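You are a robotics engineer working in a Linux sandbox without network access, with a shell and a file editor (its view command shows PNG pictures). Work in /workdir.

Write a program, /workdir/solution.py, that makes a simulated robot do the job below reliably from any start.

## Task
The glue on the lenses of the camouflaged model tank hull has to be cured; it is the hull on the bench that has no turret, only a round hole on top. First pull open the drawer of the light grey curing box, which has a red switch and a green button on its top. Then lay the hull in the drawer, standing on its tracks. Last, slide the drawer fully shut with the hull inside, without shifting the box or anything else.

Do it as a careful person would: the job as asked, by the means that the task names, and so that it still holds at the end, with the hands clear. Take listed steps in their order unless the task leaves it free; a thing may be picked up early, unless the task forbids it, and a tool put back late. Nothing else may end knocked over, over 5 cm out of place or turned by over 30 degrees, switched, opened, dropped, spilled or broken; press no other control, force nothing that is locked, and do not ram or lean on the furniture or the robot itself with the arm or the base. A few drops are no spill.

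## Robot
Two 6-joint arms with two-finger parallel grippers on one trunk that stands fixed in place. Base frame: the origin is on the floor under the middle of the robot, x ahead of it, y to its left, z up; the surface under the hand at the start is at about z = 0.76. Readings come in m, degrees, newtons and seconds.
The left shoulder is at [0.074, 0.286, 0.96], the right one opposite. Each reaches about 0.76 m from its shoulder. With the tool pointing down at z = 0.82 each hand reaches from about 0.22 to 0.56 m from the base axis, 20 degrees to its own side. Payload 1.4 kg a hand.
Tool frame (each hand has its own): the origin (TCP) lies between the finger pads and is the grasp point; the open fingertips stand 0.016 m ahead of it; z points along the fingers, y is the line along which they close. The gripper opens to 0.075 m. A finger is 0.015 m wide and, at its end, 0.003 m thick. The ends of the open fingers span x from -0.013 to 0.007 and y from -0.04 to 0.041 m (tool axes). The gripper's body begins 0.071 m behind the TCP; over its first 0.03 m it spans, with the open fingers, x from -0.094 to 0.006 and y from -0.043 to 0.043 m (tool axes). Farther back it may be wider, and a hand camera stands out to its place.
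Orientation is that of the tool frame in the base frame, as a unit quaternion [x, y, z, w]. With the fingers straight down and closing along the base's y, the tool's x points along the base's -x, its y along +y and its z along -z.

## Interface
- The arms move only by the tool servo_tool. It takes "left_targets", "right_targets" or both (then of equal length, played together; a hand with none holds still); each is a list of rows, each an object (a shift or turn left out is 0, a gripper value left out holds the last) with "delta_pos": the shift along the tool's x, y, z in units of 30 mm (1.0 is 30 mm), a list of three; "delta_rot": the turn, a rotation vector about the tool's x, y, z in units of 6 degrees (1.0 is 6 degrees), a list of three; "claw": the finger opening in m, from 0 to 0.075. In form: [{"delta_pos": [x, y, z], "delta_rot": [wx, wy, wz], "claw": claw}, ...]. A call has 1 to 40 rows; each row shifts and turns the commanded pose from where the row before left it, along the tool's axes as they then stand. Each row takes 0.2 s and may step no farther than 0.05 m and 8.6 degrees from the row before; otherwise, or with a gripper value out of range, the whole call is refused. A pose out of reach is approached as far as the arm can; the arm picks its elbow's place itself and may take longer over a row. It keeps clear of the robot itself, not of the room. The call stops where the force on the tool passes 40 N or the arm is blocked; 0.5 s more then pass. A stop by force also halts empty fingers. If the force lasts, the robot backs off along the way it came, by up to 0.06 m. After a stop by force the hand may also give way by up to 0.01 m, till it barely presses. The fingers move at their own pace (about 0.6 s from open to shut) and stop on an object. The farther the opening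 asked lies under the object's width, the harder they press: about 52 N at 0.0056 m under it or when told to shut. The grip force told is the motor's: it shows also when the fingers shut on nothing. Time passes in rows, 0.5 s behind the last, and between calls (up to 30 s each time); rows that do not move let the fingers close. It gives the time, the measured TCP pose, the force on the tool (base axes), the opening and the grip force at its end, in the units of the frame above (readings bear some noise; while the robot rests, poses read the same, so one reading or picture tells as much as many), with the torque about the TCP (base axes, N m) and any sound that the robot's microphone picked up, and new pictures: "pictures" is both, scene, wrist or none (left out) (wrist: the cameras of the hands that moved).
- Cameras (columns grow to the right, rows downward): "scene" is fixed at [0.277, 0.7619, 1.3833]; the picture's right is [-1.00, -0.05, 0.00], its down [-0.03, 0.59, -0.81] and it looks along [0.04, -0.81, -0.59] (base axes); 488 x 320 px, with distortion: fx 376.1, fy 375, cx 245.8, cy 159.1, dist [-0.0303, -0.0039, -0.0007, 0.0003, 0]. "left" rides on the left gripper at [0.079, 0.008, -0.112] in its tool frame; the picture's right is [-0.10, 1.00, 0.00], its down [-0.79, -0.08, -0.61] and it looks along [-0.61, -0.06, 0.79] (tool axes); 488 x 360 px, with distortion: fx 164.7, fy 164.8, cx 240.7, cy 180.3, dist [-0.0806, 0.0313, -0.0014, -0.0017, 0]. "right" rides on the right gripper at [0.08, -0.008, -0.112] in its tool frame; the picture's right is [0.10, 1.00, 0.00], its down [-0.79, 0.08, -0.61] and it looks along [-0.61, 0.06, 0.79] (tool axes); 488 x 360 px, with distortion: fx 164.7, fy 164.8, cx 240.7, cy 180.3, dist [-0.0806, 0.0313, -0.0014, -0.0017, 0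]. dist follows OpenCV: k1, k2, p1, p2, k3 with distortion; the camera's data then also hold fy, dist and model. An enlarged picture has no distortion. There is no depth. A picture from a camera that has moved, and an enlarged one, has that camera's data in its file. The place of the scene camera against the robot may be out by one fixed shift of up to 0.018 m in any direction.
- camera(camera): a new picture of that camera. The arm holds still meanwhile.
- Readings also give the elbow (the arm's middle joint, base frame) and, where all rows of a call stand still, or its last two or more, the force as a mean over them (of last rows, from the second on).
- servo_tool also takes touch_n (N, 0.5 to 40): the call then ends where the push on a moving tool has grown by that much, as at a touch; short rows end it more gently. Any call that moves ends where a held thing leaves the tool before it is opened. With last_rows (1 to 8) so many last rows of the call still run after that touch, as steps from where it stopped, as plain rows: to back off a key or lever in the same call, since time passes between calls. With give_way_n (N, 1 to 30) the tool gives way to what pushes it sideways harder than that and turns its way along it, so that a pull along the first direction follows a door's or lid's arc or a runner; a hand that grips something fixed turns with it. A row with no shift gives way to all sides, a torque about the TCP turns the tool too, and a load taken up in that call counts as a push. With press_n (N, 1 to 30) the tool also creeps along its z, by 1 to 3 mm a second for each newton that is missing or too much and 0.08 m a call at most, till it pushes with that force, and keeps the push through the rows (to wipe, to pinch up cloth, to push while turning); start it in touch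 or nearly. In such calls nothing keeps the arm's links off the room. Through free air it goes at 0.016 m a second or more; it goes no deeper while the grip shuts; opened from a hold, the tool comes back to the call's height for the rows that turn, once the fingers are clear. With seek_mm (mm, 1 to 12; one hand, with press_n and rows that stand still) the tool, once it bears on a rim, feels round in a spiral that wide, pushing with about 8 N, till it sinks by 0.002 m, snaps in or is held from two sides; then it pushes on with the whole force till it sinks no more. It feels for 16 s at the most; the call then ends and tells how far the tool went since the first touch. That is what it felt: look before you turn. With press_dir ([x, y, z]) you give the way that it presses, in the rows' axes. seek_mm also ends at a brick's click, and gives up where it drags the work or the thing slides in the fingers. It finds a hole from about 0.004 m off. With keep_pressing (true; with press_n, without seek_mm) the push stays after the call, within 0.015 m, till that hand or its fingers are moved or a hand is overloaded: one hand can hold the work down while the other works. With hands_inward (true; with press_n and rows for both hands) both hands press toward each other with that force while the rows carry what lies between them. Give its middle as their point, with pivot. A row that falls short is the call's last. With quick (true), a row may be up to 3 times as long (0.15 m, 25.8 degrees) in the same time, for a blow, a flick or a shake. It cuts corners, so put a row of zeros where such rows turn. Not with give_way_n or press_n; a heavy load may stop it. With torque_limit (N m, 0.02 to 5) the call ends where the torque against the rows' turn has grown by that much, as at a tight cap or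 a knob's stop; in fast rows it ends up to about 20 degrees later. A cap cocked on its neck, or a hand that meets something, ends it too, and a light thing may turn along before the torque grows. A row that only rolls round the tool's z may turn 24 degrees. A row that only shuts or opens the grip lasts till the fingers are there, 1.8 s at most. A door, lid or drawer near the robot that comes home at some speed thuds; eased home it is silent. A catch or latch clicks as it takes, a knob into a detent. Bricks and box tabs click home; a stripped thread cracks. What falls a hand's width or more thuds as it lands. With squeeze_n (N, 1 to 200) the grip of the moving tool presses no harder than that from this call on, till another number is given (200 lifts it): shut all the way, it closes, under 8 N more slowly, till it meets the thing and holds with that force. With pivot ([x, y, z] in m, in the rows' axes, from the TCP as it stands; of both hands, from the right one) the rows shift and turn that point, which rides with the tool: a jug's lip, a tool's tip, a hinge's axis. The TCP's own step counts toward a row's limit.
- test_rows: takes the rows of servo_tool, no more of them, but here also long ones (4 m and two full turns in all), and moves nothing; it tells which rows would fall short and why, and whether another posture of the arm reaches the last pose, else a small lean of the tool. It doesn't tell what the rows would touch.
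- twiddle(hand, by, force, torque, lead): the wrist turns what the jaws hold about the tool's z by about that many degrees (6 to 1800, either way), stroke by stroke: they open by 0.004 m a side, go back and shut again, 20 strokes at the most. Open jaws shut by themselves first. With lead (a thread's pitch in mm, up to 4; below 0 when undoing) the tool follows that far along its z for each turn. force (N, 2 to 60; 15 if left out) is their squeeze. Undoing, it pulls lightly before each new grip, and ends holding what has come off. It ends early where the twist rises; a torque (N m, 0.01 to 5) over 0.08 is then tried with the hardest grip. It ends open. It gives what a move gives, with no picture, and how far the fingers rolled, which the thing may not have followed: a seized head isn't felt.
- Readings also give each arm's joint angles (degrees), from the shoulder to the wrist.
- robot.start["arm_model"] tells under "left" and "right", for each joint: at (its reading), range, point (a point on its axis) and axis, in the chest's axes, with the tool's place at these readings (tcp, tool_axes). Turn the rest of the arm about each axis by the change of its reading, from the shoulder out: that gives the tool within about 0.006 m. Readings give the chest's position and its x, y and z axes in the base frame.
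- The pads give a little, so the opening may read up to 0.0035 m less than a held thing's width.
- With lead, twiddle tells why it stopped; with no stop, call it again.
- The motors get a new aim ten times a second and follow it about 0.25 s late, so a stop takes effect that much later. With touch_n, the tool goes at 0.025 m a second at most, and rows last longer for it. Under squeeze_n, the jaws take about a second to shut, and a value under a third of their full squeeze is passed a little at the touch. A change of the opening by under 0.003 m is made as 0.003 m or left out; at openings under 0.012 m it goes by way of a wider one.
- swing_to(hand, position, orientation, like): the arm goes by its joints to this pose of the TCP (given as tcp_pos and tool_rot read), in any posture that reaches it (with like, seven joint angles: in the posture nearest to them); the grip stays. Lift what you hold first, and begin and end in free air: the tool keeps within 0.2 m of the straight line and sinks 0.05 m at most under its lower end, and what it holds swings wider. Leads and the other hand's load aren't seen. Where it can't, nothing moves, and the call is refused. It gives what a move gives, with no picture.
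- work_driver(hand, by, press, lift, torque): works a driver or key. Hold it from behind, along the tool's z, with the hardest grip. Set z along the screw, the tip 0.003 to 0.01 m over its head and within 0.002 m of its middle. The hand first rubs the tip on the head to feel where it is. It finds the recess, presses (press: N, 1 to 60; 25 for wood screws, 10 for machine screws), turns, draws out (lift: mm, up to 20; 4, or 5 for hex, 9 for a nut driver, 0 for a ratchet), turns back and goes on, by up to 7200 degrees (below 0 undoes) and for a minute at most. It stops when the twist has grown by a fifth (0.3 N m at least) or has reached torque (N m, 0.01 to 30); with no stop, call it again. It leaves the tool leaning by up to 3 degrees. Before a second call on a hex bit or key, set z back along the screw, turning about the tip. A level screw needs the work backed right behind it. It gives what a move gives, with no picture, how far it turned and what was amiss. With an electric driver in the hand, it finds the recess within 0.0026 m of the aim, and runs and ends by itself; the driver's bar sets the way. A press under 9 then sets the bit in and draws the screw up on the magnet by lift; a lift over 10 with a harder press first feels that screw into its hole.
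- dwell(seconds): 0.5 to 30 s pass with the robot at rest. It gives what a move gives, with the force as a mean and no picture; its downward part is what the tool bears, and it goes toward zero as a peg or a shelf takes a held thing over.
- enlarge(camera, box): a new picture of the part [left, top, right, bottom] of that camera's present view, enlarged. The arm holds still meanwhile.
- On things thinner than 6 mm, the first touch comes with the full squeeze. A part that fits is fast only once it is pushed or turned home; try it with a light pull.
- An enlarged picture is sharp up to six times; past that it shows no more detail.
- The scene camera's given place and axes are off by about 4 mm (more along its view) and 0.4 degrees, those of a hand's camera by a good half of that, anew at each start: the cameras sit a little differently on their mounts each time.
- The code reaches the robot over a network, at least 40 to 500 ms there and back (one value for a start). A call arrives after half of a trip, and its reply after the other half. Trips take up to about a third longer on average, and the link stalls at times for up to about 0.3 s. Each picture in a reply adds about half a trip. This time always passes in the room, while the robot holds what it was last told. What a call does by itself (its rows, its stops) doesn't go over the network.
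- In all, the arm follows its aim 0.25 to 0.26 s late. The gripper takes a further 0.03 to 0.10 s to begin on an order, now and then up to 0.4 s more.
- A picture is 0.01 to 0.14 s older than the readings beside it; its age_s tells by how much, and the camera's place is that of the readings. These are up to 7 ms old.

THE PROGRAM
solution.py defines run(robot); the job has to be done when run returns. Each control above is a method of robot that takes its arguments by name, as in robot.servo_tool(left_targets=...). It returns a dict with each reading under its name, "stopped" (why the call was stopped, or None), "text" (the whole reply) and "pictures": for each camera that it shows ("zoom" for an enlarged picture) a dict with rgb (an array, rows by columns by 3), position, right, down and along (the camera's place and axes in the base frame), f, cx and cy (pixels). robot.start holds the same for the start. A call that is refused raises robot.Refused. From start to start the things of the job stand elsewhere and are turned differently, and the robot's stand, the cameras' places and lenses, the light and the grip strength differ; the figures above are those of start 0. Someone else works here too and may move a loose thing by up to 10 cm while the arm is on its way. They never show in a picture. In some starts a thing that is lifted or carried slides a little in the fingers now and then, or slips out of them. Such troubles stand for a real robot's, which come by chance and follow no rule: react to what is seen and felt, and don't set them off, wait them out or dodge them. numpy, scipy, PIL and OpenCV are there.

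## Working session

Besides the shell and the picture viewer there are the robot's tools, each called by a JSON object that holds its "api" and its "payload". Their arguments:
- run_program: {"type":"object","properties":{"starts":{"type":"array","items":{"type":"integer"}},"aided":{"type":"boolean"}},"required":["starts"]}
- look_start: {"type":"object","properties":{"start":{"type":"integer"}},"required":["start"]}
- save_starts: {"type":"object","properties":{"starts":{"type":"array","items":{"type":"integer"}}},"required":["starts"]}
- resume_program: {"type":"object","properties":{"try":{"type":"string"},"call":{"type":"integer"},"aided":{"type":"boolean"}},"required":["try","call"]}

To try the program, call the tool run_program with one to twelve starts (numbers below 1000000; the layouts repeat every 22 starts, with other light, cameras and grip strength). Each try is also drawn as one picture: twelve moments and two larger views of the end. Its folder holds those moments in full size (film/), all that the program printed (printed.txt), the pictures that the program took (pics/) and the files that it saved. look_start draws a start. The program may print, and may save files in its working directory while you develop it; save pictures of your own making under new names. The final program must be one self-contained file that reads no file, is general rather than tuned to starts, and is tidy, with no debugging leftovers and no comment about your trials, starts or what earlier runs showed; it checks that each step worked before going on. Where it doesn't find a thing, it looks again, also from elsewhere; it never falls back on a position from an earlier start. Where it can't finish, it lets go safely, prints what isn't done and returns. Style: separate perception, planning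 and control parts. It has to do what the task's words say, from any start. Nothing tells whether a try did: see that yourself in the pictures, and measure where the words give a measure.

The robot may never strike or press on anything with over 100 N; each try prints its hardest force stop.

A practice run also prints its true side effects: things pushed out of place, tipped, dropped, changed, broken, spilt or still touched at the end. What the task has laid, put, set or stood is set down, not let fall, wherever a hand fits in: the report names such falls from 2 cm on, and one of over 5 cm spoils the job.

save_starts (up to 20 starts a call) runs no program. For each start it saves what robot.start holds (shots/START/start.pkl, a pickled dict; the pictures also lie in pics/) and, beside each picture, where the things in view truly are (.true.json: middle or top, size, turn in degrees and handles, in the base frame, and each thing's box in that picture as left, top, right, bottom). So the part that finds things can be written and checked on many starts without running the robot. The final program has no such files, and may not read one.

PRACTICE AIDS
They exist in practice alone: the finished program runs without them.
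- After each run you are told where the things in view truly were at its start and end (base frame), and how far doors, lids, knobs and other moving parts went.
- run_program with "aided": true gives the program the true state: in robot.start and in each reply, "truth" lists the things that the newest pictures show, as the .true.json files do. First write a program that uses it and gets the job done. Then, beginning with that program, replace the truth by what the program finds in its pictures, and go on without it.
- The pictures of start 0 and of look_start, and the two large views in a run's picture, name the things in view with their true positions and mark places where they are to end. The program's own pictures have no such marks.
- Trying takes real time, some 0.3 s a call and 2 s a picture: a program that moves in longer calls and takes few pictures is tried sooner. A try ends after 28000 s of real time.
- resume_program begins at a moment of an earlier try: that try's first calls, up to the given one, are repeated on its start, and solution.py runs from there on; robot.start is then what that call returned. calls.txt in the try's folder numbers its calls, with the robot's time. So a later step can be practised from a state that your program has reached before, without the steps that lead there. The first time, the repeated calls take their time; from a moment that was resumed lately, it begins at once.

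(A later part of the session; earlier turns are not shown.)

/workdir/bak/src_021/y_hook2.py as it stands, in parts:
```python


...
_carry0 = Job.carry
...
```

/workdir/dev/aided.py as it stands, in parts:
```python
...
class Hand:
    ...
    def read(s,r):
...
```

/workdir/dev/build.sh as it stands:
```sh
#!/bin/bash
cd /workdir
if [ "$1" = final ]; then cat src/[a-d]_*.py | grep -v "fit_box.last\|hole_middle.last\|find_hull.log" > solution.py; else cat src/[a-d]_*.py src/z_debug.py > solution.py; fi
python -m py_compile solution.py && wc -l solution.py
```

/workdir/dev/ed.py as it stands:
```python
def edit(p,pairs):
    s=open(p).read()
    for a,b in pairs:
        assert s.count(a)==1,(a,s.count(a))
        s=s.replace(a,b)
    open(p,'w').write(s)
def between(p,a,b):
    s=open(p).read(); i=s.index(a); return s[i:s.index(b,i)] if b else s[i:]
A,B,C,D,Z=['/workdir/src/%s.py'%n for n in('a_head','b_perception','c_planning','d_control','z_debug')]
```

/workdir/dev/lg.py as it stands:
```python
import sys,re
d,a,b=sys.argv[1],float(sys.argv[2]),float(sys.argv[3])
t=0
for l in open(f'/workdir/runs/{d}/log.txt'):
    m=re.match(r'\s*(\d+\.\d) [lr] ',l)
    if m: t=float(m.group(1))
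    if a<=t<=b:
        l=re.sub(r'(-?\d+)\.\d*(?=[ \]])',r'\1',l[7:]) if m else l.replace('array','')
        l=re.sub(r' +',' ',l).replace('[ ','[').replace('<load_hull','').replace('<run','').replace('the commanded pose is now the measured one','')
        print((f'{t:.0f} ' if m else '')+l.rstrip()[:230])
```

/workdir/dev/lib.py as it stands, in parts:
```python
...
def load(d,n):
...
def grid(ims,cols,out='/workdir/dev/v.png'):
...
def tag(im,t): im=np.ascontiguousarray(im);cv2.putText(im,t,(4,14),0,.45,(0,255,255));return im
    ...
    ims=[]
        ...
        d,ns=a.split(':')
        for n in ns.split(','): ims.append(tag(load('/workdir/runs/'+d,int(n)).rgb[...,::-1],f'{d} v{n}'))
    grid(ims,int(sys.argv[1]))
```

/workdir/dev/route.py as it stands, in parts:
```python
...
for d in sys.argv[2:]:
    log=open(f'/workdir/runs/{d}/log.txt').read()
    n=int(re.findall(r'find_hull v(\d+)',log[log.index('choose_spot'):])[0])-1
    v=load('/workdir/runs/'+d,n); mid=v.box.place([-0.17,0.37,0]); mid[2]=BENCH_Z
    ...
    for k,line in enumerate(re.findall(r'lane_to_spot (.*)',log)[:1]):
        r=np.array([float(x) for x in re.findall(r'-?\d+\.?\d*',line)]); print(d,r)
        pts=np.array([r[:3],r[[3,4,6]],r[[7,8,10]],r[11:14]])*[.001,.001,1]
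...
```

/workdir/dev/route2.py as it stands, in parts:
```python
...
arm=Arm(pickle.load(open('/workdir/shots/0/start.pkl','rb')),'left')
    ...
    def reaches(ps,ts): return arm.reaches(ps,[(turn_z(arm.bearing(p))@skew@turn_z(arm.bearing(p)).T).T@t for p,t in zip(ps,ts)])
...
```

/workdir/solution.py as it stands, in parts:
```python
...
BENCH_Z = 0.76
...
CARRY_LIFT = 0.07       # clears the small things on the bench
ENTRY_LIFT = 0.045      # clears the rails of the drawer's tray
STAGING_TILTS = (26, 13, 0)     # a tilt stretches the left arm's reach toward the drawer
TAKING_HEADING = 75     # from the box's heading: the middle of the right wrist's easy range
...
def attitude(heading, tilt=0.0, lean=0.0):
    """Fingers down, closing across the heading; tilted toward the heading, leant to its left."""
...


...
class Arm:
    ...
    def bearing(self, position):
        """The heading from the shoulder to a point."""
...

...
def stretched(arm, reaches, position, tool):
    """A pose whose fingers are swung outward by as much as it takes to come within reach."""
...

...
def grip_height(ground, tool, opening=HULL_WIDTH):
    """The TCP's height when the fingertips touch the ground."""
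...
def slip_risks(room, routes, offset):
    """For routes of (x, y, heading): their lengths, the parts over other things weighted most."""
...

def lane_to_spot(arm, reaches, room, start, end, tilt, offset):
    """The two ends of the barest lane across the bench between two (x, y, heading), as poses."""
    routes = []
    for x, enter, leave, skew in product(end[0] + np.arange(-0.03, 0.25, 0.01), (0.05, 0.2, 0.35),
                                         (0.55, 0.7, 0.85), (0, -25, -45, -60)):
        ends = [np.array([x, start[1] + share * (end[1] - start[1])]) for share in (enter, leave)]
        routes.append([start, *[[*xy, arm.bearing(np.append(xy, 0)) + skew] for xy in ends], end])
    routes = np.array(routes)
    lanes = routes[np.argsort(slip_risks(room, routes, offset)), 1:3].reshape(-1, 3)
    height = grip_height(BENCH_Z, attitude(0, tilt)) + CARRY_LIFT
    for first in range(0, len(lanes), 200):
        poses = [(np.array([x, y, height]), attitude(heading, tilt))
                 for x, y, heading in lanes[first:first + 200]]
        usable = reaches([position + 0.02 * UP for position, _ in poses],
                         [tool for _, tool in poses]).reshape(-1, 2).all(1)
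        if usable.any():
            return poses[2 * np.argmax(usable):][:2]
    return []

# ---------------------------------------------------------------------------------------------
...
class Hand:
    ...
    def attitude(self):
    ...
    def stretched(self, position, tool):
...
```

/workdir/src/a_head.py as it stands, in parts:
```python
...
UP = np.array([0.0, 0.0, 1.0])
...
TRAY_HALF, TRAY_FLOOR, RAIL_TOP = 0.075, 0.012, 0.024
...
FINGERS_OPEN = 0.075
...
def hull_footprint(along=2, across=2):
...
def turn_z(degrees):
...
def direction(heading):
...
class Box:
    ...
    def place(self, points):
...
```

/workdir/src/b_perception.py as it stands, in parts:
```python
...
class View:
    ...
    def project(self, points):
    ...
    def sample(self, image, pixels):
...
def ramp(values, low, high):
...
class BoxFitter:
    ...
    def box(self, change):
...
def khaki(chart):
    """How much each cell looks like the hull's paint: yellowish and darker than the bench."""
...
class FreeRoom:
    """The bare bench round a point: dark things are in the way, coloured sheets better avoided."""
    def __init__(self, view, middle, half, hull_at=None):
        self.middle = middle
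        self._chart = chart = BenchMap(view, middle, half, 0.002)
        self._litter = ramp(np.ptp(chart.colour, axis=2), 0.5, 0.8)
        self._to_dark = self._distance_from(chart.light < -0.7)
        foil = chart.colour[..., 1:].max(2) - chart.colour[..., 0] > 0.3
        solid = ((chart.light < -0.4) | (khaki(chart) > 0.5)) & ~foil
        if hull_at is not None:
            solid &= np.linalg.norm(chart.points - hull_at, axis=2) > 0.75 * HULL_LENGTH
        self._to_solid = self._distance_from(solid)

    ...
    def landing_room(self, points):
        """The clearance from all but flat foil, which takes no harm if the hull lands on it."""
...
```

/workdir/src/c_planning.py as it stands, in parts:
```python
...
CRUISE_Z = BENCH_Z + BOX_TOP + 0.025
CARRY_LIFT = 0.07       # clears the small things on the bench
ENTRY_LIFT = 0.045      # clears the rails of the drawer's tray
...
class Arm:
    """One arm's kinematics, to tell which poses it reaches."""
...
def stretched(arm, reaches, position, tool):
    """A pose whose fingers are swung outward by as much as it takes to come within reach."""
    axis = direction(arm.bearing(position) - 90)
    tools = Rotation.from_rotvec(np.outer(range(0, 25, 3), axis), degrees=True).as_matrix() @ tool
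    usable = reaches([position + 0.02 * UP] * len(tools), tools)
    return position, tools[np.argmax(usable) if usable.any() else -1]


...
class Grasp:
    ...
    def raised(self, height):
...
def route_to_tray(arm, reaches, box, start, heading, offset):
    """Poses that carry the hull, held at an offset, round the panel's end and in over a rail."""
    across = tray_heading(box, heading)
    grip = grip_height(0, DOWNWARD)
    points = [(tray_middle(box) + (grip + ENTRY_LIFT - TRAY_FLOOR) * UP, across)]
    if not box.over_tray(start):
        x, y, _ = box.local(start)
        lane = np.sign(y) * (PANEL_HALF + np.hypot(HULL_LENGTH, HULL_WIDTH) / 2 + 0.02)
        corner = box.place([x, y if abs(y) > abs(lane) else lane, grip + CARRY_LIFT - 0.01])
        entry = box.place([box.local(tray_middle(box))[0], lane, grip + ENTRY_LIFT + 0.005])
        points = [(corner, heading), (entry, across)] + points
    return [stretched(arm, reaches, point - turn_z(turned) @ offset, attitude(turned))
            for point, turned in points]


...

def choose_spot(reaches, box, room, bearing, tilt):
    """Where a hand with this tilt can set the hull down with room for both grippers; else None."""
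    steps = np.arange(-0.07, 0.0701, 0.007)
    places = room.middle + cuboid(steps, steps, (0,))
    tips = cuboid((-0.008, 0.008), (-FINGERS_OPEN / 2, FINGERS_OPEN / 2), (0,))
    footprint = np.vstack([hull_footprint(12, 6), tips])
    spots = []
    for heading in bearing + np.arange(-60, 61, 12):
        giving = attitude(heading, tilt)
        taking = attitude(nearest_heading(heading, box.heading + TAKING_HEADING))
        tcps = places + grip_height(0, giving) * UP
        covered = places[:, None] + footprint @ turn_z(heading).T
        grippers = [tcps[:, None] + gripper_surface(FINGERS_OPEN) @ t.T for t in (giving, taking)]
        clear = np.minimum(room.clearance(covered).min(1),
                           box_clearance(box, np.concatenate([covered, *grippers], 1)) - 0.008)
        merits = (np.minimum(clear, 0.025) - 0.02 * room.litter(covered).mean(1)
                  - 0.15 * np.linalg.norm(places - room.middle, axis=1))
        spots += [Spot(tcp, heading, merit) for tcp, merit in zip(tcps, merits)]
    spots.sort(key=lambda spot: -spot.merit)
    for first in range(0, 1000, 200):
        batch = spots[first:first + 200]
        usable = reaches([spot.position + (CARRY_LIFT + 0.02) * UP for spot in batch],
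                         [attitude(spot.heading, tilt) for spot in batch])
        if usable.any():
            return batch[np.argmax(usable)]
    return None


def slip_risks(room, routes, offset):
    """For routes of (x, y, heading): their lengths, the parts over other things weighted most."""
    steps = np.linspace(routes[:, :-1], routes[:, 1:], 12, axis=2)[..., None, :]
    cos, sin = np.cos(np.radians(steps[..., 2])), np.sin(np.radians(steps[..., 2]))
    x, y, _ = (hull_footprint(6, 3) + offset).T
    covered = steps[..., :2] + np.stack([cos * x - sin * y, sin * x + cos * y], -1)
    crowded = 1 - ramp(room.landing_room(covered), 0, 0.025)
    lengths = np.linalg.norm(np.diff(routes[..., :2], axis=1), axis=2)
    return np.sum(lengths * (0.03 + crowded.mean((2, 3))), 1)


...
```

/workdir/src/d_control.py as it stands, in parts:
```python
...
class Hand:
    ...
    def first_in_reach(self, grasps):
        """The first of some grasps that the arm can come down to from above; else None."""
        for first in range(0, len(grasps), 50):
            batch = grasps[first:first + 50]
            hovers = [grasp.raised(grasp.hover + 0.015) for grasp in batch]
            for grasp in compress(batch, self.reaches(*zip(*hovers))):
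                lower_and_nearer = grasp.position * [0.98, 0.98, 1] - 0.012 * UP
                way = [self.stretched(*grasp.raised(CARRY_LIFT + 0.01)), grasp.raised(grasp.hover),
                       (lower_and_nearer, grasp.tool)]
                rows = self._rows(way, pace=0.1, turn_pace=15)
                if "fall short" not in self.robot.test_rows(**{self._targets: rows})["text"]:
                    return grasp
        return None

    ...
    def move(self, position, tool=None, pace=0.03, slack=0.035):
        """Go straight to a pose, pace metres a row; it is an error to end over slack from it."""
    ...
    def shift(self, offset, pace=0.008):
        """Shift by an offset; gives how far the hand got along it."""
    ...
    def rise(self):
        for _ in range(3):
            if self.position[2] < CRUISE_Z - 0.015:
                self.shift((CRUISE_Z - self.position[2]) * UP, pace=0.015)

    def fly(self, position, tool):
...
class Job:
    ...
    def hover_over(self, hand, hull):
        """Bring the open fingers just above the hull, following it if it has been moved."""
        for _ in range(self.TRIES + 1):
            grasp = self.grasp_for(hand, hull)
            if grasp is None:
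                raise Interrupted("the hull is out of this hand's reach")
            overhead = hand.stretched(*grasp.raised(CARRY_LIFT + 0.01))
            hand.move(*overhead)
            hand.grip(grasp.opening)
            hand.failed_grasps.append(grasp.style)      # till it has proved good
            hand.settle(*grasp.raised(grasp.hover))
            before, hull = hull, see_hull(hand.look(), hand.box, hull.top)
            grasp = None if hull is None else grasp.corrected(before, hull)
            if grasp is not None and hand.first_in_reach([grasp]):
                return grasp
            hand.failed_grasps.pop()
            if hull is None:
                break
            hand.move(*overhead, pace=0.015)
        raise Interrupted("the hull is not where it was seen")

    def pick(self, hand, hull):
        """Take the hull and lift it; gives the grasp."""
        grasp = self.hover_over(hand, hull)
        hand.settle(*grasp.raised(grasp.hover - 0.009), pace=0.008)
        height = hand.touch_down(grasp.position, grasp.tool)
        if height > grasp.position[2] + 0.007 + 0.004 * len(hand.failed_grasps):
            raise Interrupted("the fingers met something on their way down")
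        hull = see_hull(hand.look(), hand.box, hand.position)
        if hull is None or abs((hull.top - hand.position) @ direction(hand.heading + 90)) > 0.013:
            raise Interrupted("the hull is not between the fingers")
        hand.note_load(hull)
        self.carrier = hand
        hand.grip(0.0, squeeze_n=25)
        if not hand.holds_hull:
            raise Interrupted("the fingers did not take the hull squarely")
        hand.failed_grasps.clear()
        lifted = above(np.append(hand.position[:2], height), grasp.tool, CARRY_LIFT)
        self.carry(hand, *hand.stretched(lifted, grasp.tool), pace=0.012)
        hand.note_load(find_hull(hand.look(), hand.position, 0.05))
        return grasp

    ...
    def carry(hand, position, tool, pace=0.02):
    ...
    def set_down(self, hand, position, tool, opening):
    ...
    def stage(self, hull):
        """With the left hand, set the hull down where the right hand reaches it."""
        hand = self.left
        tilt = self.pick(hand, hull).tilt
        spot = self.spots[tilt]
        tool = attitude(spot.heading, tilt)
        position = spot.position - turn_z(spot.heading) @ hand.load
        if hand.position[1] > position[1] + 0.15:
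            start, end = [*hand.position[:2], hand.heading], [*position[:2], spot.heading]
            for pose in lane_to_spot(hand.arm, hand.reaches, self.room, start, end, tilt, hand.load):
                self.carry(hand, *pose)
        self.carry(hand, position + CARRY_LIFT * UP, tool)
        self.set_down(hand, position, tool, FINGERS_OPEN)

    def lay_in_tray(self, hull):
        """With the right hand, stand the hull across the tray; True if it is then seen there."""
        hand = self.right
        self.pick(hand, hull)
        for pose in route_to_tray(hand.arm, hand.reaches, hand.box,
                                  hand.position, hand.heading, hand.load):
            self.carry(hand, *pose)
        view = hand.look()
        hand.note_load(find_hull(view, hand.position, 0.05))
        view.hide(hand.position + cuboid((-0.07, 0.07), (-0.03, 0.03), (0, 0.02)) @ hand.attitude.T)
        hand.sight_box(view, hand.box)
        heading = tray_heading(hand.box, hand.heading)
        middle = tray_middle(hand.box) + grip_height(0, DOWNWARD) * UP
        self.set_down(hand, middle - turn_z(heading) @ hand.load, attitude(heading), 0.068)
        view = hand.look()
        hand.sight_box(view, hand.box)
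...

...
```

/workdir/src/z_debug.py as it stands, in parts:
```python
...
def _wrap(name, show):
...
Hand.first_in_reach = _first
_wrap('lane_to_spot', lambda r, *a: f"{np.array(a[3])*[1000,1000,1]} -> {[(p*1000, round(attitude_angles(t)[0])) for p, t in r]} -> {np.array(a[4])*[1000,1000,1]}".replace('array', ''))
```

View /workdir/dev/v.png

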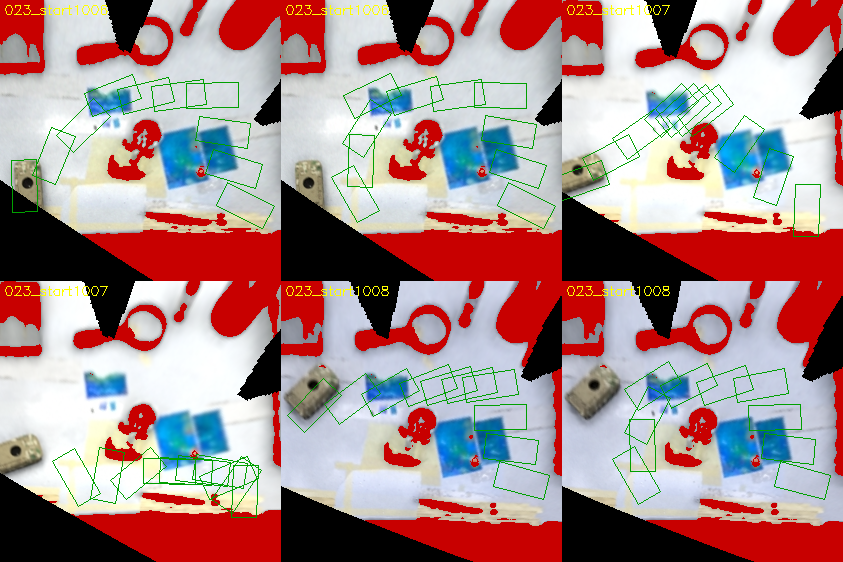

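```bash
cd /workdir/dev && cat > /tmp/e.py <<'EOF'
import sys; sys.path.insert(0,'/workdir/dev')
from ed import *
edit(C,[
(between(C,"def lane_to_spot",None),'''def lane_to_spot(arm, reaches, room, start, end, tilt, offset):
    """The two ends of the barest lane across the bench between two (x, y, heading), as poses."""
    height = grip_height(BENCH_Z, attitude(0, tilt)) + CARRY_LIFT
    xs = end[0] + np.arange(-0.03, 0.25, 0.01)
    ys = np.interp((0.1, 0.25, 0.4, 0.55, 0.65, 0.75, 0.85), (0, 1), (start[1], end[1]))
    stops = [[x, y, arm.bearing([x, y, 0]) + skew] for x, skew, y in product(xs, (0, -30, -55), ys)]
    usable = reaches([np.array([x - STRETCH, y, height]) for x, y, _ in stops],
                     [attitude(heading, tilt) for _, _, heading in stops])
    routes = np.array([[start, stops[lane + enter], stops[lane + leave], end]
                       for lane in range(0, len(stops), len(ys))
                       for enter, leave in combinations(range(len(ys)), 2)
                       if usable[lane + enter] and usable[lane + leave]])
    if len(routes) == 0:
        return []
    _, *lane, _ = routes[np.argmin(slip_risks(room, routes, offset))]
    return [stretched(arm, reaches, np.array([x, y, height]), attitude(heading, tilt))
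            for x, y, heading in lane]

'''),
("STAGING_TILTS = ","STRETCH = 0.025         # the reach gained by swinging the fingers a little outward\nSTAGING_TILTS = "),
])
EOF
python /tmp/e.py; python route2.py 3 023_start1007; cd ..; dev/build.sh && cat src/y_hook2.py >> solution.py && echo "WANT0, WANT1 = 0.2, 0.27" >> solution.py
```

```text
023_start1007 [[452, 332, -72], [593, 151, -46], [593, 38, -58], [393, -120, -2]] 0.43
023_start1007 [[421, 217, 30], [433, 32, -91], [433, -70, -100], [393, -120, -2]] 0.39
1402 solution.py
```

{"api": "run_program", "payload": {"starts": [1007,1016,1019,1010]}}

```text
start 1007: the program ran to its end; ended at 129 s after 90 calls; force stops 0; side effects: hull tipped; hull was dropped, not set down; model tank hull was let fall 6 cm into its place; picture: runs/024_start1007/film.png
truly, at the start (base frame, m): curing box drawer middle [0.649, -0.28, 0.782], slid to 0.0 (shut 0.0, open 0.15); model tank hull middle [0.46, 0.332, 0.771], turned 19.0 degrees; black tweezers leaf middle [0.372, 0.021, 0.764], turned to -0.0 degrees (shut 0.0, open 2.0); black tweezers middle [0.377, 0.028, 0.764], turned 82.0 degrees; taped glue stand middle [0.477, 0.111, 0.779], turned -97.0 degrees; holographic foil sheet middle [0.495, 0.009, 0.76], its own corners [[0.432, 0.036, 0.76], [0.449, -0.042, 0.765], [0.558, -0.018, 0.76], [0.541, 0.06, 0.76]], 100% lying open; small parts tin middle [0.53, 0.084, 0.769], turned -90.0 degrees; used foil sheet middle [0.51, -0.062, 0.76], its own corners [[0.459, -0.043, 0.76], [0.473, -0.101, 0.76], [0.56, -0.081, 0.76], [0.547, -0.022, 0.76]], 100% lying open; foil snippet middle [0.566, 0.158, 0.76], its own corners [[0.558, 0.167, 0.76], [0.556, 0.151, 0.76], [0.574, 0.149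, 0.76], [0.576, 0.165, 0.76]], 100% lying open; foil offcut middle [0.608, 0.152, 0.76], its own corners [[0.58, 0.191, 0.76], [0.589, 0.107, 0.76], [0.633, 0.111, 0.76], [0.635, 0.197, 0.76]], 100% lying open; curing box cord middle [0.517, -0.473, 0.775]; curing box power switch middle [0.645, -0.215, 0.866], turned to 8.0 degrees (shut 8.0, open -8.0); curing box start button middle [0.645, -0.34, 0.867], slid to -0.0 (shut 0.0, open 0.004); magnifying glass middle [0.71, 0.125, 0.769], turned -78.0 degrees; outlet box switch middle [0.4, -0.645, 0.801], turned to -8.0 degrees (shut 8.0, open -8.0); curing box middle [0.7, -0.28, 0.812], turned -90.0 degrees
truly, at the end (base frame, m): curing box drawer middle [0.504, -0.28, 0.782], slid to 0.1448 (shut 0.0, open 0.15); model tank hull middle [0.544, 0.344, 0.771], turned -110.0 degrees; drawer top [0.536, -0.28, 0.769], turned -90.0 degrees; nearly empty bag of model parts middle [0.475, 0.504, 0.765]; curing box cord middle [0.517, -0.473, 0.775]; curing box start button middle [0.645, -0.34, 0.867], slid to -0.0 (shut 0.0, open 0.004); taped glue stand middle [0.477, 0.111, 0.779], turned -97.0 degrees; show case hood middle [0.47, 0.62, 0.794], turned -93.0 degrees; curing box power switch middle [0.645, -0.215, 0.866], turned to 8.0 degrees (shut 8.0, open -8.0); outlet box switch middle [0.4, -0.645, 0.801], turned to -8.0 degrees (shut 8.0, open -8.0); model road wheel middle [0.366, -0.068, 0.762], turned 50.0 degrees; model road wheel middle [0.38, -0.066, 0.762], turned 22.0 degrees; curing box plug middle [0.485, -0.645, 0.812], turned 180.0 degrees; show case middle [0.47, 0.62, 0.766], turned -93.0 degrees; foil snippet middle [0.566, 0.158, 0.76], its own corners [[0.558, 0.167, 0.76], [0.556, 0.151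, 0.76], [0.574, 0.149, 0.76], [0.576, 0.165, 0.76]], 100% lying open; dusting brush middle [0.612, 0.495, 0.765], turned -86.0 degrees
truly, parts that move: curing box drawer slides from 0 (shut) to 150 (open) mm: 0 at the start, 0 to 144.8 on the way, 144.8 at the end; black tweezers leaf turns from 0 (shut) to 2 (open) degrees: -0 at the start, -0 to -0 on the way, -0 at the end; curing box power switch turns from 8 (shut) to -8 (open) degrees: 8 at the start, 8 to 8 on the way, 8 at the end; curing box start button slides from 0 (shut) to 4 (open) mm: -0 at the start, -0 to -0 on the way, -0 at the end; outlet box switch turns from 8 (shut) to -8 (open) degrees: -8 at the start, -8 to -8 on the way, -8 at the end; fume fan switch turns from 8 (shut) to -8 (open) degrees: 8 at the start, 8 to 8 on the way, 8 at the end; fan rotor turns from 0 (shut) to 360 (open) degrees: 0 at the start, 0 to 0 on the way, 0 at the end; top bench pedestal drawer slides from 0 (shut) to 455 (open) mm: 0 at the start, 0 to 0 on the way, 0 at the end
Moving the hull: the left hand stopped: stopped in row 5 (left hand): the held thing left the tool; the commanded pose is now the measured one.
Not done: lay the hull in it, shut the drawer (the hull was not found upright and within reach).

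start 1016: the program ran to its end; ended at 106 s after 78 calls; force stops 2, the hardest at 40 N; side effects: hull was dropped, not set down; model tank hull was let fall 5 cm into its place; picture: runs/024_start1016/film.png
truly, at the start (base frame, m): curing box drawer middle [0.649, -0.28, 0.782], slid to 0.0 (shut 0.0, open 0.15); model tank hull middle [0.405, 0.294, 0.771], turned 174.0 degrees; black tweezers leaf middle [0.372, 0.02, 0.764], turned to -0.0 degrees (shut 0.0, open 2.0); black tweezers middle [0.377, 0.028, 0.764], turned 82.0 degrees; taped glue stand middle [0.477, 0.111, 0.779], turned -97.0 degrees; holographic foil sheet middle [0.495, 0.009, 0.76], its own corners [[0.432, 0.035, 0.76], [0.449, -0.042, 0.765], [0.558, -0.018, 0.76], [0.541, 0.06, 0.76]], 100% lying open; used foil sheet middle [0.51, -0.062, 0.76], its own corners [[0.459, -0.043, 0.76], [0.473, -0.101, 0.76], [0.56, -0.081, 0.76], [0.547, -0.022, 0.76]], 100% lying open; small parts tin middle [0.53, 0.084, 0.769], turned -90.0 degrees; curing box cord middle [0.517, -0.474, 0.775]; curing box power switch middle [0.645, -0.215, 0.866], turned to 8.0 degrees (shut 8.0, open -8.0); curing box start button middle [0.645, -0.34, 0.867], slid to -0.0 (shut 0.0, open 0.004); foil snippet middle [0.565, 0.138, 0.76], its own corners [[0.555, 0.142, 0.76], [0.557, 0.13, 0.76], [0.575, 0.134, 0.76], [0.573, 0.146, 0.76]], 100% lying open; foil snippet middle [0.566, 0.158, 0.76], its own corners [[0.558, 0.167, 0.76], [0.556, 0.151, 0.76], [0.574, 0.149, 0.76], [0.576, 0.165, 0.76]], 100% lying open; foil offcut middle [0.608, 0.151, 0.76], its own corners [[0.58, 0.191, 0.76], [0.589, 0.107, 0.76], [0.633, 0.111, 0.76], [0.635, 0.197, 0.76]], 100% lying open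; curing box middle [0.7, -0.28, 0.812], turned -90.0 degrees; outlet box switch middle [0.4, -0.645, 0.801], turned to -8.0 degrees (shut 8.0, open -8.0)
truly, at the end (base frame, m): curing box drawer middle [0.505, -0.28, 0.782], slid to 0.1441 (shut 0.0, open 0.15); model tank hull middle [0.623, 0.107, 0.771], turned -148.0 degrees; drawer top [0.537, -0.28, 0.769], turned -90.0 degrees; foil snippet middle [0.565, 0.138, 0.76], its own corners [[0.555, 0.142, 0.76], [0.557, 0.13, 0.76], [0.575, 0.134, 0.76], [0.573, 0.146, 0.76]], 100% lying open; foil snippet middle [0.566, 0.158, 0.76], its own corners [[0.558, 0.167, 0.76], [0.556, 0.151, 0.76], [0.574, 0.149, 0.76], [0.576, 0.165, 0.76]], 100% lying open; model road wheel middle [0.526, 0.122, 0.762], turned -69.0 degrees; model road wheel middle [0.546, 0.091, 0.766], turned 87.0 degrees; model stowage box middle [0.533, 0.09, 0.766], turned 5.0 degrees; rolled tape scrap middle [0.512, 0.116, 0.762], turned 7.0 degrees; model stowage box middle [0.555, 0.18, 0.761], turned 20.0 degrees; model hatch middle [0.524, 0.088, 0.765], turned 7.0 degrees; small parts tin middle [0.53, 0.084, 0.769], turned -90.0 degrees; model stowage box middle [0.534, 0.08, 0.766], turned 85.0 degrees; model stowage box middle [0.546, 0.076, 0.766], turned 75.0 degrees; model hatch middle [0.515, 0.092, 0.765], turned -40.0 degrees; model hatch middle [0.525, 0.079, 0.765], turned -7.0 degrees
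truly, parts that move: curing box drawer slides from 0 (shut) to 150 (open) mm: 0 at the start, 0 to 144.1 on the way, 144.1 at the end; black tweezers leaf turns from 0 (shut) to 2 (open) degrees: -0 at the start, -0 to -0 on the way, -0 at the end; curing box power switch turns from 8 (shut) to -8 (open) degrees: 8 at the start, 8 to 8 on the way, 8 at the end; curing box start button slides from 0 (shut) to 4 (open) mm: -0 at the start, -0 to -0 on the way, -0 at the end; outlet box switch turns from 8 (shut) to -8 (open) degrees: -8 at the start, -8 to -8 on the way, -8 at the end; fume fan switch turns from 8 (shut) to -8 (open) degrees: 8 at the start, 8 to 8 on the way, 8 at the end; fan rotor turns from 0 (shut) to 360 (open) degrees: 0 at the start, 0 to 0 on the way, 0 at the end; top bench pedestal drawer slides from 0 (shut) to 455 (open) mm: 0 at the start, 0 to 0 on the way, 0 at the end
Moving the hull: the hull slipped (hook).
Moving the hull: something is in the left hand's way.
Not done: lay the hull in it, shut the drawer (the left hand stopped: stopped in row 5 (left hand): the force on the tool passed its limit at 40 N (the readings are from after the stop); the commanded pose is now the measured one).
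The hands could not be drawn back (the left hand stopped: stopped in row 3 (left hand): the force on the tool passed its limit at 40 N (the readings are from after the stop); the commanded pose is now the measured one).

start 1019: the program ran to its end; ended at 209 s after 145 calls; force stops 0; side effects: none; picture: runs/024_start1019/film.png
truly, at the start (base frame, m): curing box drawer middle [0.649, -0.23, 0.782], slid to 0.0 (shut 0.0, open 0.15); model tank hull middle [0.502, 0.272, 0.771], turned 15.0 degrees; black tweezers leaf middle [0.372, 0.07, 0.764], turned to -0.0 degrees (shut 0.0, open 2.0); black tweezers middle [0.377, 0.078, 0.764], turned 82.0 degrees; model road wheel middle [0.366, -0.018, 0.762], turned 50.0 degrees; model road wheel middle [0.38, -0.016, 0.762], turned 22.0 degrees; taped glue stand middle [0.477, 0.161, 0.779], turned -97.0 degrees; holographic foil sheet middle [0.495, 0.059, 0.76], its own corners [[0.432, 0.085, 0.76], [0.449, 0.008, 0.765], [0.558, 0.032, 0.76], [0.541, 0.11, 0.76]], 100% lying open; small parts tin middle [0.53, 0.134, 0.769], turned -90.0 degrees; used foil sheet middle [0.51, -0.012, 0.76], its own corners [[0.459, 0.007, 0.76], [0.473, -0.051, 0.76], [0.56, -0.031, 0.76], [0.547, 0.028, 0.76]], 100% lying open; foil snippet middle [0.565, 0.188, 0.76], its own corners [[0.555, 0.192, 0.76], [0.557, 0.18, 0.76], [0.575, 0.184, 0.76], [0.573, 0.196, 0.76]], 100% lying open; curing box power switch middle [0.645, -0.165, 0.866], turned to 8.0 degrees (shut 8.0, open -8.0); curing box cord middle [0.517, -0.424, 0.775]; foil snippet middle [0.566, 0.208, 0.76], its own corners [[0.558, 0.217, 0.76], [0.556, 0.201, 0.76], [0.574, 0.199, 0.76], [0.576, 0.215, 0.76]], 100% lying open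; curing box start button middle [0.645, -0.29, 0.867], slid to -0.0 (shut 0.0, open 0.004); foil offcut middle [0.608, 0.201, 0.76], its own corners [[0.58, 0.241, 0.76], [0.589, 0.157, 0.76], [0.633, 0.161, 0.76], [0.635, 0.247, 0.76]], 100% lying open
truly, at the end (base frame, m): curing box drawer middle [0.649, -0.23, 0.782], slid to 0.0 (shut 0.0, open 0.15); model tank hull middle [0.672, -0.235, 0.783], turned 0.0 degrees; curing box cord middle [0.517, -0.424, 0.775]; outlet box switch middle [0.4, -0.595, 0.801], turned to -8.0 degrees (shut 8.0, open -8.0); taped glue stand middle [0.477, 0.161, 0.779], turned -97.0 degrees; curing box plug middle [0.485, -0.595, 0.812], turned 180.0 degrees; curing box start button middle [0.645, -0.29, 0.867], slid to -0.0 (shut 0.0, open 0.004); foil snippet middle [0.566, 0.208, 0.76], its own corners [[0.558, 0.217, 0.76], [0.556, 0.201, 0.76], [0.574, 0.199, 0.76], [0.576, 0.215, 0.76]], 100% lying open; black tweezers leaf middle [0.372, 0.07, 0.764], turned to -0.0 degrees (shut 0.0, open 2.0); fume fan cord middle [0.615, -0.457, 0.779]; black tweezers middle [0.377, 0.078, 0.764], turned 82.0 degrees; foil snippet middle [0.565, 0.188, 0.76], its own corners [[0.555, 0.192, 0.76], [0.557, 0.18, 0.76], [0.575, 0.184, 0.76], [0.573, 0.196, 0.76]], 100% lying open; small parts tin middle [0.53, 0.134, 0.769], turned -90.0 degrees; curing box power switch middle [0.645, -0.165, 0.866], turned to 8.0 degrees (shut 8.0, open -8.0); foil offcut middle [0.608, 0.201, 0.76], its own corners [[0.58, 0.241, 0.76], [0.589, 0.157, 0.76], [0.633, 0.161, 0.76], [0.635, 0.247, 0.76]], 100% lying open; fume fan plug middle [0.59, -0.595, 0.812], turned 180.0 degrees
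truly, parts that move: curing box drawer slides from 0 (shut) to 150 (open) mm: 0 at the start, 0 to 143.6 on the way, 0 at the end; black tweezers leaf turns from 0 (shut) to 2 (open) degrees: -0 at the start, -0 to -0 on the way, -0 at the end; curing box power switch turns from 8 (shut) to -8 (open) degrees: 8 at the start, 8 to 8 on the way, 8 at the end; curing box start button slides from 0 (shut) to 4 (open) mm: -0 at the start, -0 to -0 on the way, -0 at the end; fume fan switch turns from 8 (shut) to -8 (open) degrees: 8 at the start, 8 to 8 on the way, 8 at the end; fan rotor turns from 0 (shut) to 360 (open) degrees: 0 at the start, 0 to 0 on the way, 0 at the end; top bench pedestal drawer slides from 0 (shut) to 455 (open) mm: 0 at the start, 0 to 0 on the way, 0 at the end; outlet box switch turns from 8 (shut) to -8 (open) degrees: -8 at the start, -8 to -8 on the way, -8 at the end
Moving the hull: the hull slipped (hook).
Done: the hull stands in the shut drawer.

start 1010: the program ran to its end; ended at 195 s after 145 calls; force stops 0; side effects: none; picture: runs/024_start1010/film.png
truly, at the start (base frame, m): curing box drawer middle [0.549, -0.18, 0.782], slid to 0.0 (shut 0.0, open 0.15); model tank hull middle [0.463, 0.381, 0.771], turned -128.0 degrees; holographic foil sheet middle [0.395, 0.109, 0.76], its own corners [[0.332, 0.135, 0.76], [0.349, 0.058, 0.765], [0.458, 0.082, 0.76], [0.441, 0.16, 0.76]], 100% lying open; taped glue stand middle [0.377, 0.211, 0.779], turned -97.0 degrees; small parts tin middle [0.43, 0.184, 0.769], turned -90.0 degrees; rolled tape scrap middle [0.412, 0.216, 0.762], turned 7.0 degrees; black tweezers middle [0.277, 0.128, 0.764], turned 82.0 degrees; black tweezers leaf middle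 [0.272, 0.12, 0.764], turned to -0.0 degrees (shut 0.0, open 2.0); clear backing film middle [0.338, 0.054, 0.76], its own corners [[0.321, 0.076, 0.76], [0.334, 0.027, 0.76], [0.355, 0.033, 0.76], [0.343, 0.081, 0.76]], 100% lying open; used foil sheet middle [0.41, 0.038, 0.76], its own corners [[0.359, 0.057, 0.76], [0.373, -0.001, 0.76], [0.46, 0.019, 0.76], [0.447, 0.078, 0.76]], 100% lying open; outlet box switch middle [0.3, -0.545, 0.801], turned to -8.0 degrees (shut 8.0, open -8.0); foil snippet middle [0.465, 0.238, 0.76], its own corners [[0.455, 0.242, 0.76], [0.457, 0.23, 0.76], [0.475, 0.234, 0.76], [0.473, 0.246, 0.76]], 100% lying open; model road wheel middle [0.28, 0.034, 0.762], turned 22.0 degrees; foil snippet middle [0.466, 0.258, 0.76], its own corners [[0.458, 0.267, 0.76], [0.456, 0.251, 0.76], [0.474, 0.249, 0.76], [0.476, 0.265, 0.76]], 100% lying open; model road wheel middle [0.266, 0.032, 0.762], turned 50.0 degrees; curing box plug middle [0.385, -0.545, 0.812], turned 180.0 degrees
truly, at the end (base frame, m): curing box drawer middle [0.549, -0.18, 0.782], slid to 0.0 (shut 0.0, open 0.15); model tank hull middle [0.571, -0.182, 0.783], turned -180.0 degrees; curing box cord middle [0.417, -0.374, 0.775]; curing box start button middle [0.545, -0.24, 0.867], slid to -0.0 (shut 0.0, open 0.004); curing box plug middle [0.385, -0.545, 0.812], turned 180.0 degrees; outlet box switch middle [0.3, -0.545, 0.801], turned to -8.0 degrees (shut 8.0, open -8.0); fume fan cord middle [0.515, -0.407, 0.779]; model hatch middle [0.424, 0.189, 0.765], turned 7.0 degrees; model stowage box middle [0.415, 0.181, 0.766], turned -61.0 degrees; model stowage box middle [0.434, 0.19, 0.766], turned 5.0 degrees; small parts tin middle [0.43, 0.184, 0.769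], turned -90.0 degrees; model road wheel middle [0.446, 0.192, 0.766], turned 87.0 degrees; model hatch middle [0.425, 0.179, 0.765], turned -7.0 degrees; model stowage box middle [0.434, 0.181, 0.766], turned 85.0 degrees; model hatch middle [0.42, 0.171, 0.765], turned 3.0 degrees; fume fan plug middle [0.49, -0.545, 0.812], turned 180.0 degrees
truly, parts that move: curing box drawer slides from 0 (shut) to 150 (open) mm: 0 at the start, 0 to 139.1 on the way, 0 at the end; black tweezers leaf turns from 0 (shut) to 2 (open) degrees: -0 at the start, -0 to -0 on the way, -0 at the end; outlet box switch turns from 8 (shut) to -8 (open) degrees: -8 at the start, -8 to -8 on the way, -8 at the end; curing box power switch turns from 8 (shut) to -8 (open) degrees: 8 at the start, 8 to 8 on the way, 8 at the end; curing box start button slides from 0 (shut) to 4 (open) mm: -0 at the start, -0 to -0 on the way, -0 at the end; fume fan switch turns from 8 (shut) to -8 (open) degrees: 8 at the start, 8 to 8 on the way, 8 at the end; fan rotor turns from 0 (shut) to 360 (open) degrees: 0 at the start, 0 to 0 on the way, 0 at the end
Moving the hull: the hull slipped (hook).
Done: the hull stands in the shut drawer.
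```

```bash
cd /workdir && python dev/lg.py 024_start1007 70 100 | grep -v "shift<\|settle<" | cut -c1-170 | uniq -w 24 | sed -n 1,14p; echo; grep -A60 HOOK runs/024_start1016/log.txt | grep -v "rest<\|find_box\|fit_box" | sed -E 's/ +/ /g; s/\.[0-9]//g' | cut -c1-150 | uniq -w 24; ls runs/024_start1007/v*.pkl | tail -1; ls runs/024_start1016/v*.pkl | tail -1; python dev/lib.py 3 024_start1007:13,15 024_start1016:14
```

```text
71 l [498 271 848 ] err [-95 148 1] att [-64 26 0] F [-1 0 -0] gap 35 _carry<stage stopped in row 5 (left hand): the held thing left the tool;  ['stopped in row 5 (left h
 grip 0.018 -> 18.0 0.0 [498.9 271.1 848.1]
78 l [339 347 984] err [3 -1 4] att [9 16 -0] F [4 0 2] gap 18 fly<rest<make_way_for<view_from
80 r [402 -274 1035] err [-2 -1 -7] att [-3 33 0] F [-1 -0 -2] gap 74 fly<view_from<study_box<locate_box
 find_box v13 [700.7 -296.7 760.5] head -3.7 travel 0.0
 fit_box v13 [709. -296.7 756.8] head -3.8 travel 151.6 tilt [0.1 -0.1] score 119 panel 0.97
83 r [342 -347 988] err [6 0 8] att [-10 17 -0] F [1 0 1] gap 74 fly<rest<make_way_for<view_from
85 l [504 278 914] err [-5 3 -0] att [-2 17 -0] F [-8 1 -2 ] gap 18 fly<view_from<study_hull<locate_hull
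 grip 0.075 -> 74.9 0.1 [504.9 278.9 915. ]
 find_hull v14 None
88 l [458 278 946] err [4 0 -2] att [-3 27 0] F [5 0 1] gap 74 fly<view_from<study_hull<locate_hull
 find_hull v15 None
90 l [374 282 969] err [0 0 1] att [-3 39 0] F [3 0 1] gap 74 fly<view_from<study_hull<locate_hull
 find_hull v16 None

HOOK at [-74 403 90] -5007223181847394
 grip 06 -> 59 0 [618 105 860]
 grip 0 -> 0 38 [618 105 857]
 grip 018 -> 18 0 [618 105 857]
 80 l [620 105 897] err [1 0 7] att [-50 28 2] F [-15 3 -1] gap 18 shift<rise<release<let_go 
 85 r [ 407. -289. 1032.] err [-4 -3 -7] att [ 1 33 0] F [-3 -1 -4. ] gap 75 fly<view_from<study_box<locate_box 
 91 l [548. 149 949] err [-4. 4. 0] att [-15 28. -0] F [-6 2 -2] gap 18 fly<view_from<study_hull<locate_hull 
 grip 075 -> 74 0 [548 148 949]
 find_hull v14 (array([626, 101, 781. ]), 131, 0) 1/07
 grasp ((0, 0, 0), 26, 075, 0) of 420
 94 l [630. 103 862] err [3 1 4] att [-49 29 2] F [-13 4 -2. ] gap 74 hover_over<pick<stage<load_hull 
 96 l [623 101 809] err [-2 -0 -3] att [-48 25 -0] F [-3 0 0] gap 74 settle<hover_over<pick<stage 
 97 l [625 100 811] err [-1 -1 -1] att [-49 25 -0] F [-14 5 0] gap 74 settle<hover_over<pick<stage 
 find_hull v15 (array([636, 90, 781. ]), 130, 0) 2/02 0/00
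 98 l [628 101 851] err [ 1 -0 -6] att [-49 28. 1] F [ 5 -1 1] gap 74 hover_over<pick<stage<load_hull 
 grasp ((0, -016, 0), 26, 075, 2) of 420
 99 l [622 103 852] err [-3 0 -5] att [-51 27 1] F [14 -5 0] gap 74 hover_over<pick<stage<load_hull 
 101 l [630 101 824. ] err [ 4 -2. 11] att [-51 27 1] F [-12 3 -0] gap 74 settle<hover_over<pick<stage 
 102 l [627 102 817] err [ 0 -0 4] att [-51 26 0] F [0 0 0. ] gap 74 settle<hover_over<pick<stage 
 102 l [622 104 798] err [ -4 1 -14] att [-50 24 -0] F [13 -5 -2. ] gap 74 settle<hover_over<pick<stage 
 104 l [613 107. 837] err [ -8 2 -52] att [-50 23 -1] F [ 5 -2 -1] gap 74 shift<rise<fly<rest stopped in row 5 (left hand): the force on the tool pass
 105 l [573 119 804] err [-40. 12 -85] att [-48 14 -7] F [-8 2 -5] gap 74 shift<rise<fly<rest stopped in row 3 (left hand): the force on the tool pass
runs/024_start1007/v29.pkl
runs/024_start1016/v15.pkl
```

View /workdir/dev/v.png

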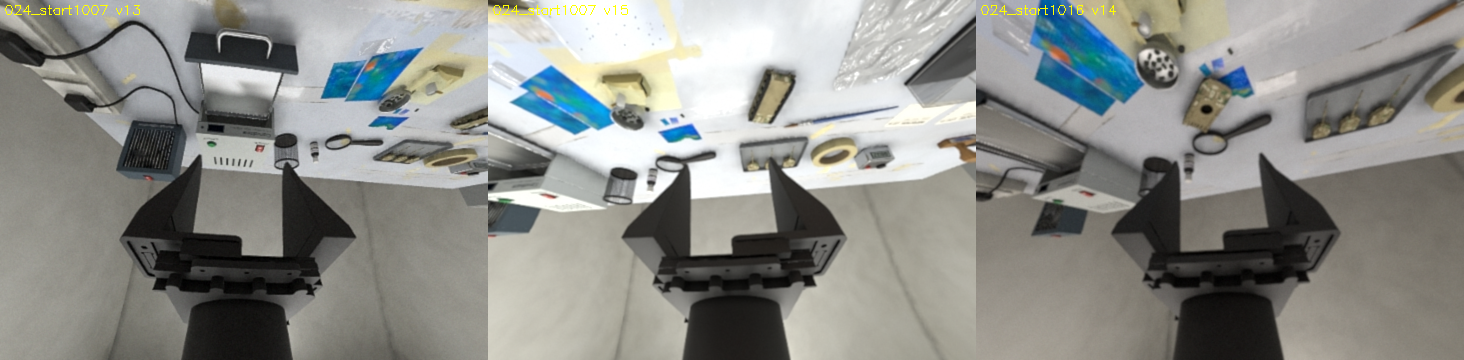

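```bash
cd /workdir/dev && cat > /tmp/e.py <<'EOF'
import sys; sys.path.insert(0,'/workdir/dev')
from ed import *
edit(B,[
("""        foil = chart.colour[..., 1:].max(2) - chart.colour[..., 0] > 0.3
        solid = ((chart.light < -0.4) | (khaki(chart) > 0.5)) & ~foil
""","""        foil = (chart.colour[..., 1:].max(2) - chart.colour[..., 0] > 0.3).astype(np.uint8)
        foil = cv2.morphologyEx(foil, cv2.MORPH_CLOSE, np.ones((11, 11), np.uint8)) > 0
        solid = ((chart.light < -0.4) | (khaki(chart) > 0.5)) & ~foil
"""),
])
edit(C,[
(between(C,"CARRY_LIFT = ","STAGING_TILTS = "),'''LOW_LIFT = 0.045        # clears the tray's rails; a hull that slips from so low seldom turns over
HIGH_LIFT = 0.075       # clears the small things on the bench
'''),
("""    axis = direction(arm.bearing(position) - 90)
    tools = Rotation.from_rotvec(np.outer(range(0, 25, 3), axis), degrees=True).as_matrix() @ tool
    usable = reaches([position + 0.02 * UP] * len(tools), tools)
    return position, tools[np.argmax(usable) if usable.any() else -1]
""","""    outward = direction(arm.bearing(position))
    swings = np.outer(range(0, 31, 3), np.cross(outward, UP))
    tools = Rotation.from_rotvec(swings, degrees=True).as_matrix() @ tool
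    usable = reaches([position + 0.02 * UP + 0.008 * outward] * len(tools), tools)
    return position, tools[np.argmax(usable)]
"""),
("(grip + ENTRY_LIFT - TRAY_FLOOR)","(grip + LOW_LIFT - TRAY_FLOOR)"),
("grip + CARRY_LIFT - 0.01])","grip + LOW_LIFT])"),
("grip + ENTRY_LIFT + 0.005])","grip + LOW_LIFT + 0.005])"),
("(CARRY_LIFT + 0.02) * UP","(HIGH_LIFT + 0.015) * UP"),
(between(C,"def slip_risks",None),'''def routes_to_spot(arm, reaches, start, end, tilt):
    """The straight route and those along a lane well within reach, as four (x, y, heading) each."""
    height = grip_height(BENCH_Z, attitude(0, tilt)) + LOW_LIFT
    xs = end[0] + np.arange(-0.03, 0.25, 0.01)
    ys = np.interp((0.1, 0.25, 0.4, 0.55, 0.65, 0.75, 0.85), (0, 1), (start[1], end[1]))
    stops = [[x, y, arm.bearing([x, y, 0]) + skew] for x, skew, y in product(xs, (0, -30, -55), ys)]
    usable = reaches([np.array([x + 0.015, y, height]) for x, y, _ in stops],
                     [attitude(heading, tilt) for _, _, heading in stops])
    lanes = [[start, stops[lane + enter], stops[lane + leave], end]
             for lane in range(0, len(stops), len(ys))
             for enter, leave in combinations(range(len(ys)), 2)
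             if usable[lane + enter] and usable[lane + leave]]
    return np.array([np.linspace(start, end, 4), *lanes])


def barest_route(room, routes, offset):
    """The route on which a slip of the hull, held at an offset, harms least; the lift it needs."""
    steps = np.linspace(routes[:, :-1], routes[:, 1:], 15, axis=2)[..., None, :]
    cos, sin = np.cos(np.radians(steps[..., 2])), np.sin(np.radians(steps[..., 2]))
    x, y, _ = (hull_footprint(6, 3) + offset).T
    rooms = room.landing_room(steps[..., :2] + np.stack([cos * x - sin * y, sin * x + cos * y], -1))
    lengths = np.linalg.norm(np.diff(routes[..., :2], axis=1), axis=2)
    best = np.argmin(np.sum(lengths * (1.03 - ramp(rooms, 0, 0.025).mean((2, 3))), 1))
    under_way = np.linalg.norm(steps[best, :, :, 0, :2] - routes[best, -1, :2], axis=-1) > 0.06
    return routes[best], LOW_LIFT if np.all(rooms[best][under_way] > 0.01) else HIGH_LIFT

'''),
])
edit(D,[
("self.stretched(*grasp.raised(CARRY_LIFT + 0.01)), grasp.raised","self.stretched(*grasp.raised(HIGH_LIFT)), grasp.raised"),
("hand.stretched(*grasp.raised(CARRY_LIFT + 0.01))","hand.stretched(*grasp.raised(HIGH_LIFT))"),
("grasp.tool, CARRY_LIFT)","grasp.tool, LOW_LIFT)"),
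("""                self.shift((CRUISE_Z - self.position[2]) * UP, pace=0.015)
""","""                aloft = self.stretched(np.append(self.position[:2], CRUISE_Z), self.attitude)
                self.move(*aloft, pace=0.015, slack=np.inf)
"""),
(between(D,"        tool = attitude(spot.heading, tilt)\n","    def lay_in_tray"),'''        position = spot.position - turn_z(spot.heading) @ hand.load
        start, end = [*hand.position[:2], hand.heading], [*position[:2], spot.heading]
        routes = routes_to_spot(hand.arm, hand.reaches, start, end, tilt)
        route, lift = barest_route(self.room, routes, hand.load)
        for x, y, heading in route:
            point = np.array([x, y, position[2] + lift])
            self.carry(hand, *hand.stretched(point, attitude(heading, tilt)))
        self.set_down(hand, position, attitude(spot.heading, tilt), FINGERS_OPEN)

'''),
])
s=open(Z).read(); i=s.index("_wrap('lane_to_spot'")
open(Z,'w').write(s[:i]+"_wrap('barest_route', lambda r, *a: f\"{(r[0]*[1000,1000,1]).round().astype(int).tolist()} lift {r[1]}\")\n")
EOF
python /tmp/e.py; grep -n "CARRY_LIFT\|ENTRY_LIFT\|STRETCH" ../src/*.py
cat > route2.py <<'EOF'
import sys,re,time; sys.path.insert(0,'/workdir/dev')
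from lib import *
arm=Arm(pickle.load(open('/workdir/shots/0/start.pkl','rb')),'left')
ims=[]
for d in sys.argv[2:]:
    log=open(f'/workdir/runs/{d}/log.txt').read()
    n=int(re.findall(r'find_hull v(\d+)',log[log.index('choose_spot'):])[0])-1
    v=load('/workdir/runs/'+d,n); mid=v.box.place([-0.17,0.37,0]); mid[2]=BENCH_Z
    r=np.array([float(x) for x in re.findall(r'-?\d+\.?\d*',re.findall(r'(?:lane_to_spot|barest_route) (.*\])',log)[0])])
    s0,e0=r[:3]*[.001,.001,1],r[-3:]*[.001,.001,1]
    room=FreeRoom(v,mid,0.28,np.append(s0[:2],BENCH_Z)); ch=room._chart
    f=turn_z(arm.bearing(v.tcp)); skew=f.T@v.hand['tilt']@f
    def reaches(ps,ts): return arm.reaches(ps,[(turn_z(arm.bearing(p))@skew@turn_z(arm.bearing(p)).T).T@t for p,t in zip(ps,ts)])
    im=(v.sample(np.ascontiguousarray(v.rgb[...,::-1]),v.project(ch.points))*ch.seen[...,None]).astype(np.uint8)
    im[(room._to_solid==0)&ch.seen]=(0,0,200); im=np.ascontiguousarray(im)
    pts,lift=barest_route(room,routes_to_spot(arm,reaches,s0,e0,26),np.zeros(3)); print(d,(pts*[1000,1000,1]).round().astype(int).tolist(),lift)
    for a,b in zip(pts,pts[1:]):
        for q in np.linspace(a,b,4):
            c=(np.append(q[:2],0)+hull_footprint()@turn_z(q[2]).T-ch.points[0,0])/ch.cell
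            cv2.polylines(im,[c[[0,1,3,2]][:,1::-1].astype(np.int32)],True,(0,160,0))
    ims.append(tag(im[::-1,::-1],d))
grid(ims,int(sys.argv[1]))
EOF
python route2.py 3 023_start1006 023_start1007 023_start1008 024_start1016 024_start1019 024_start1010
```

```text
023_start1006 [[340, 360, 2], [521, 183, -69], [521, 29, -85], [301, -82, -116]] 0.075
023_start1007 [[452, 332, -72], [433, 219, -67], [433, -52, -98], [393, -120, -2]] 0.075
023_start1008 [[528, 400, -45], [577, 131, -73], [577, 89, -77], [377, -14, -105]] 0.075
024_start1016 [[399, 301, -91], [445, 16, -91], [445, -72, -99], [405, -138, -111]] 0.075
024_start1019 [[503, 268, -77], [584, 180, -13], [584, 74, -23], [414, -85, -105]] 0.075
024_start1010 [[451, 383, -38], [525, 164, -71], [525, 85, -80], [314, -15, -110]] 0.075
```

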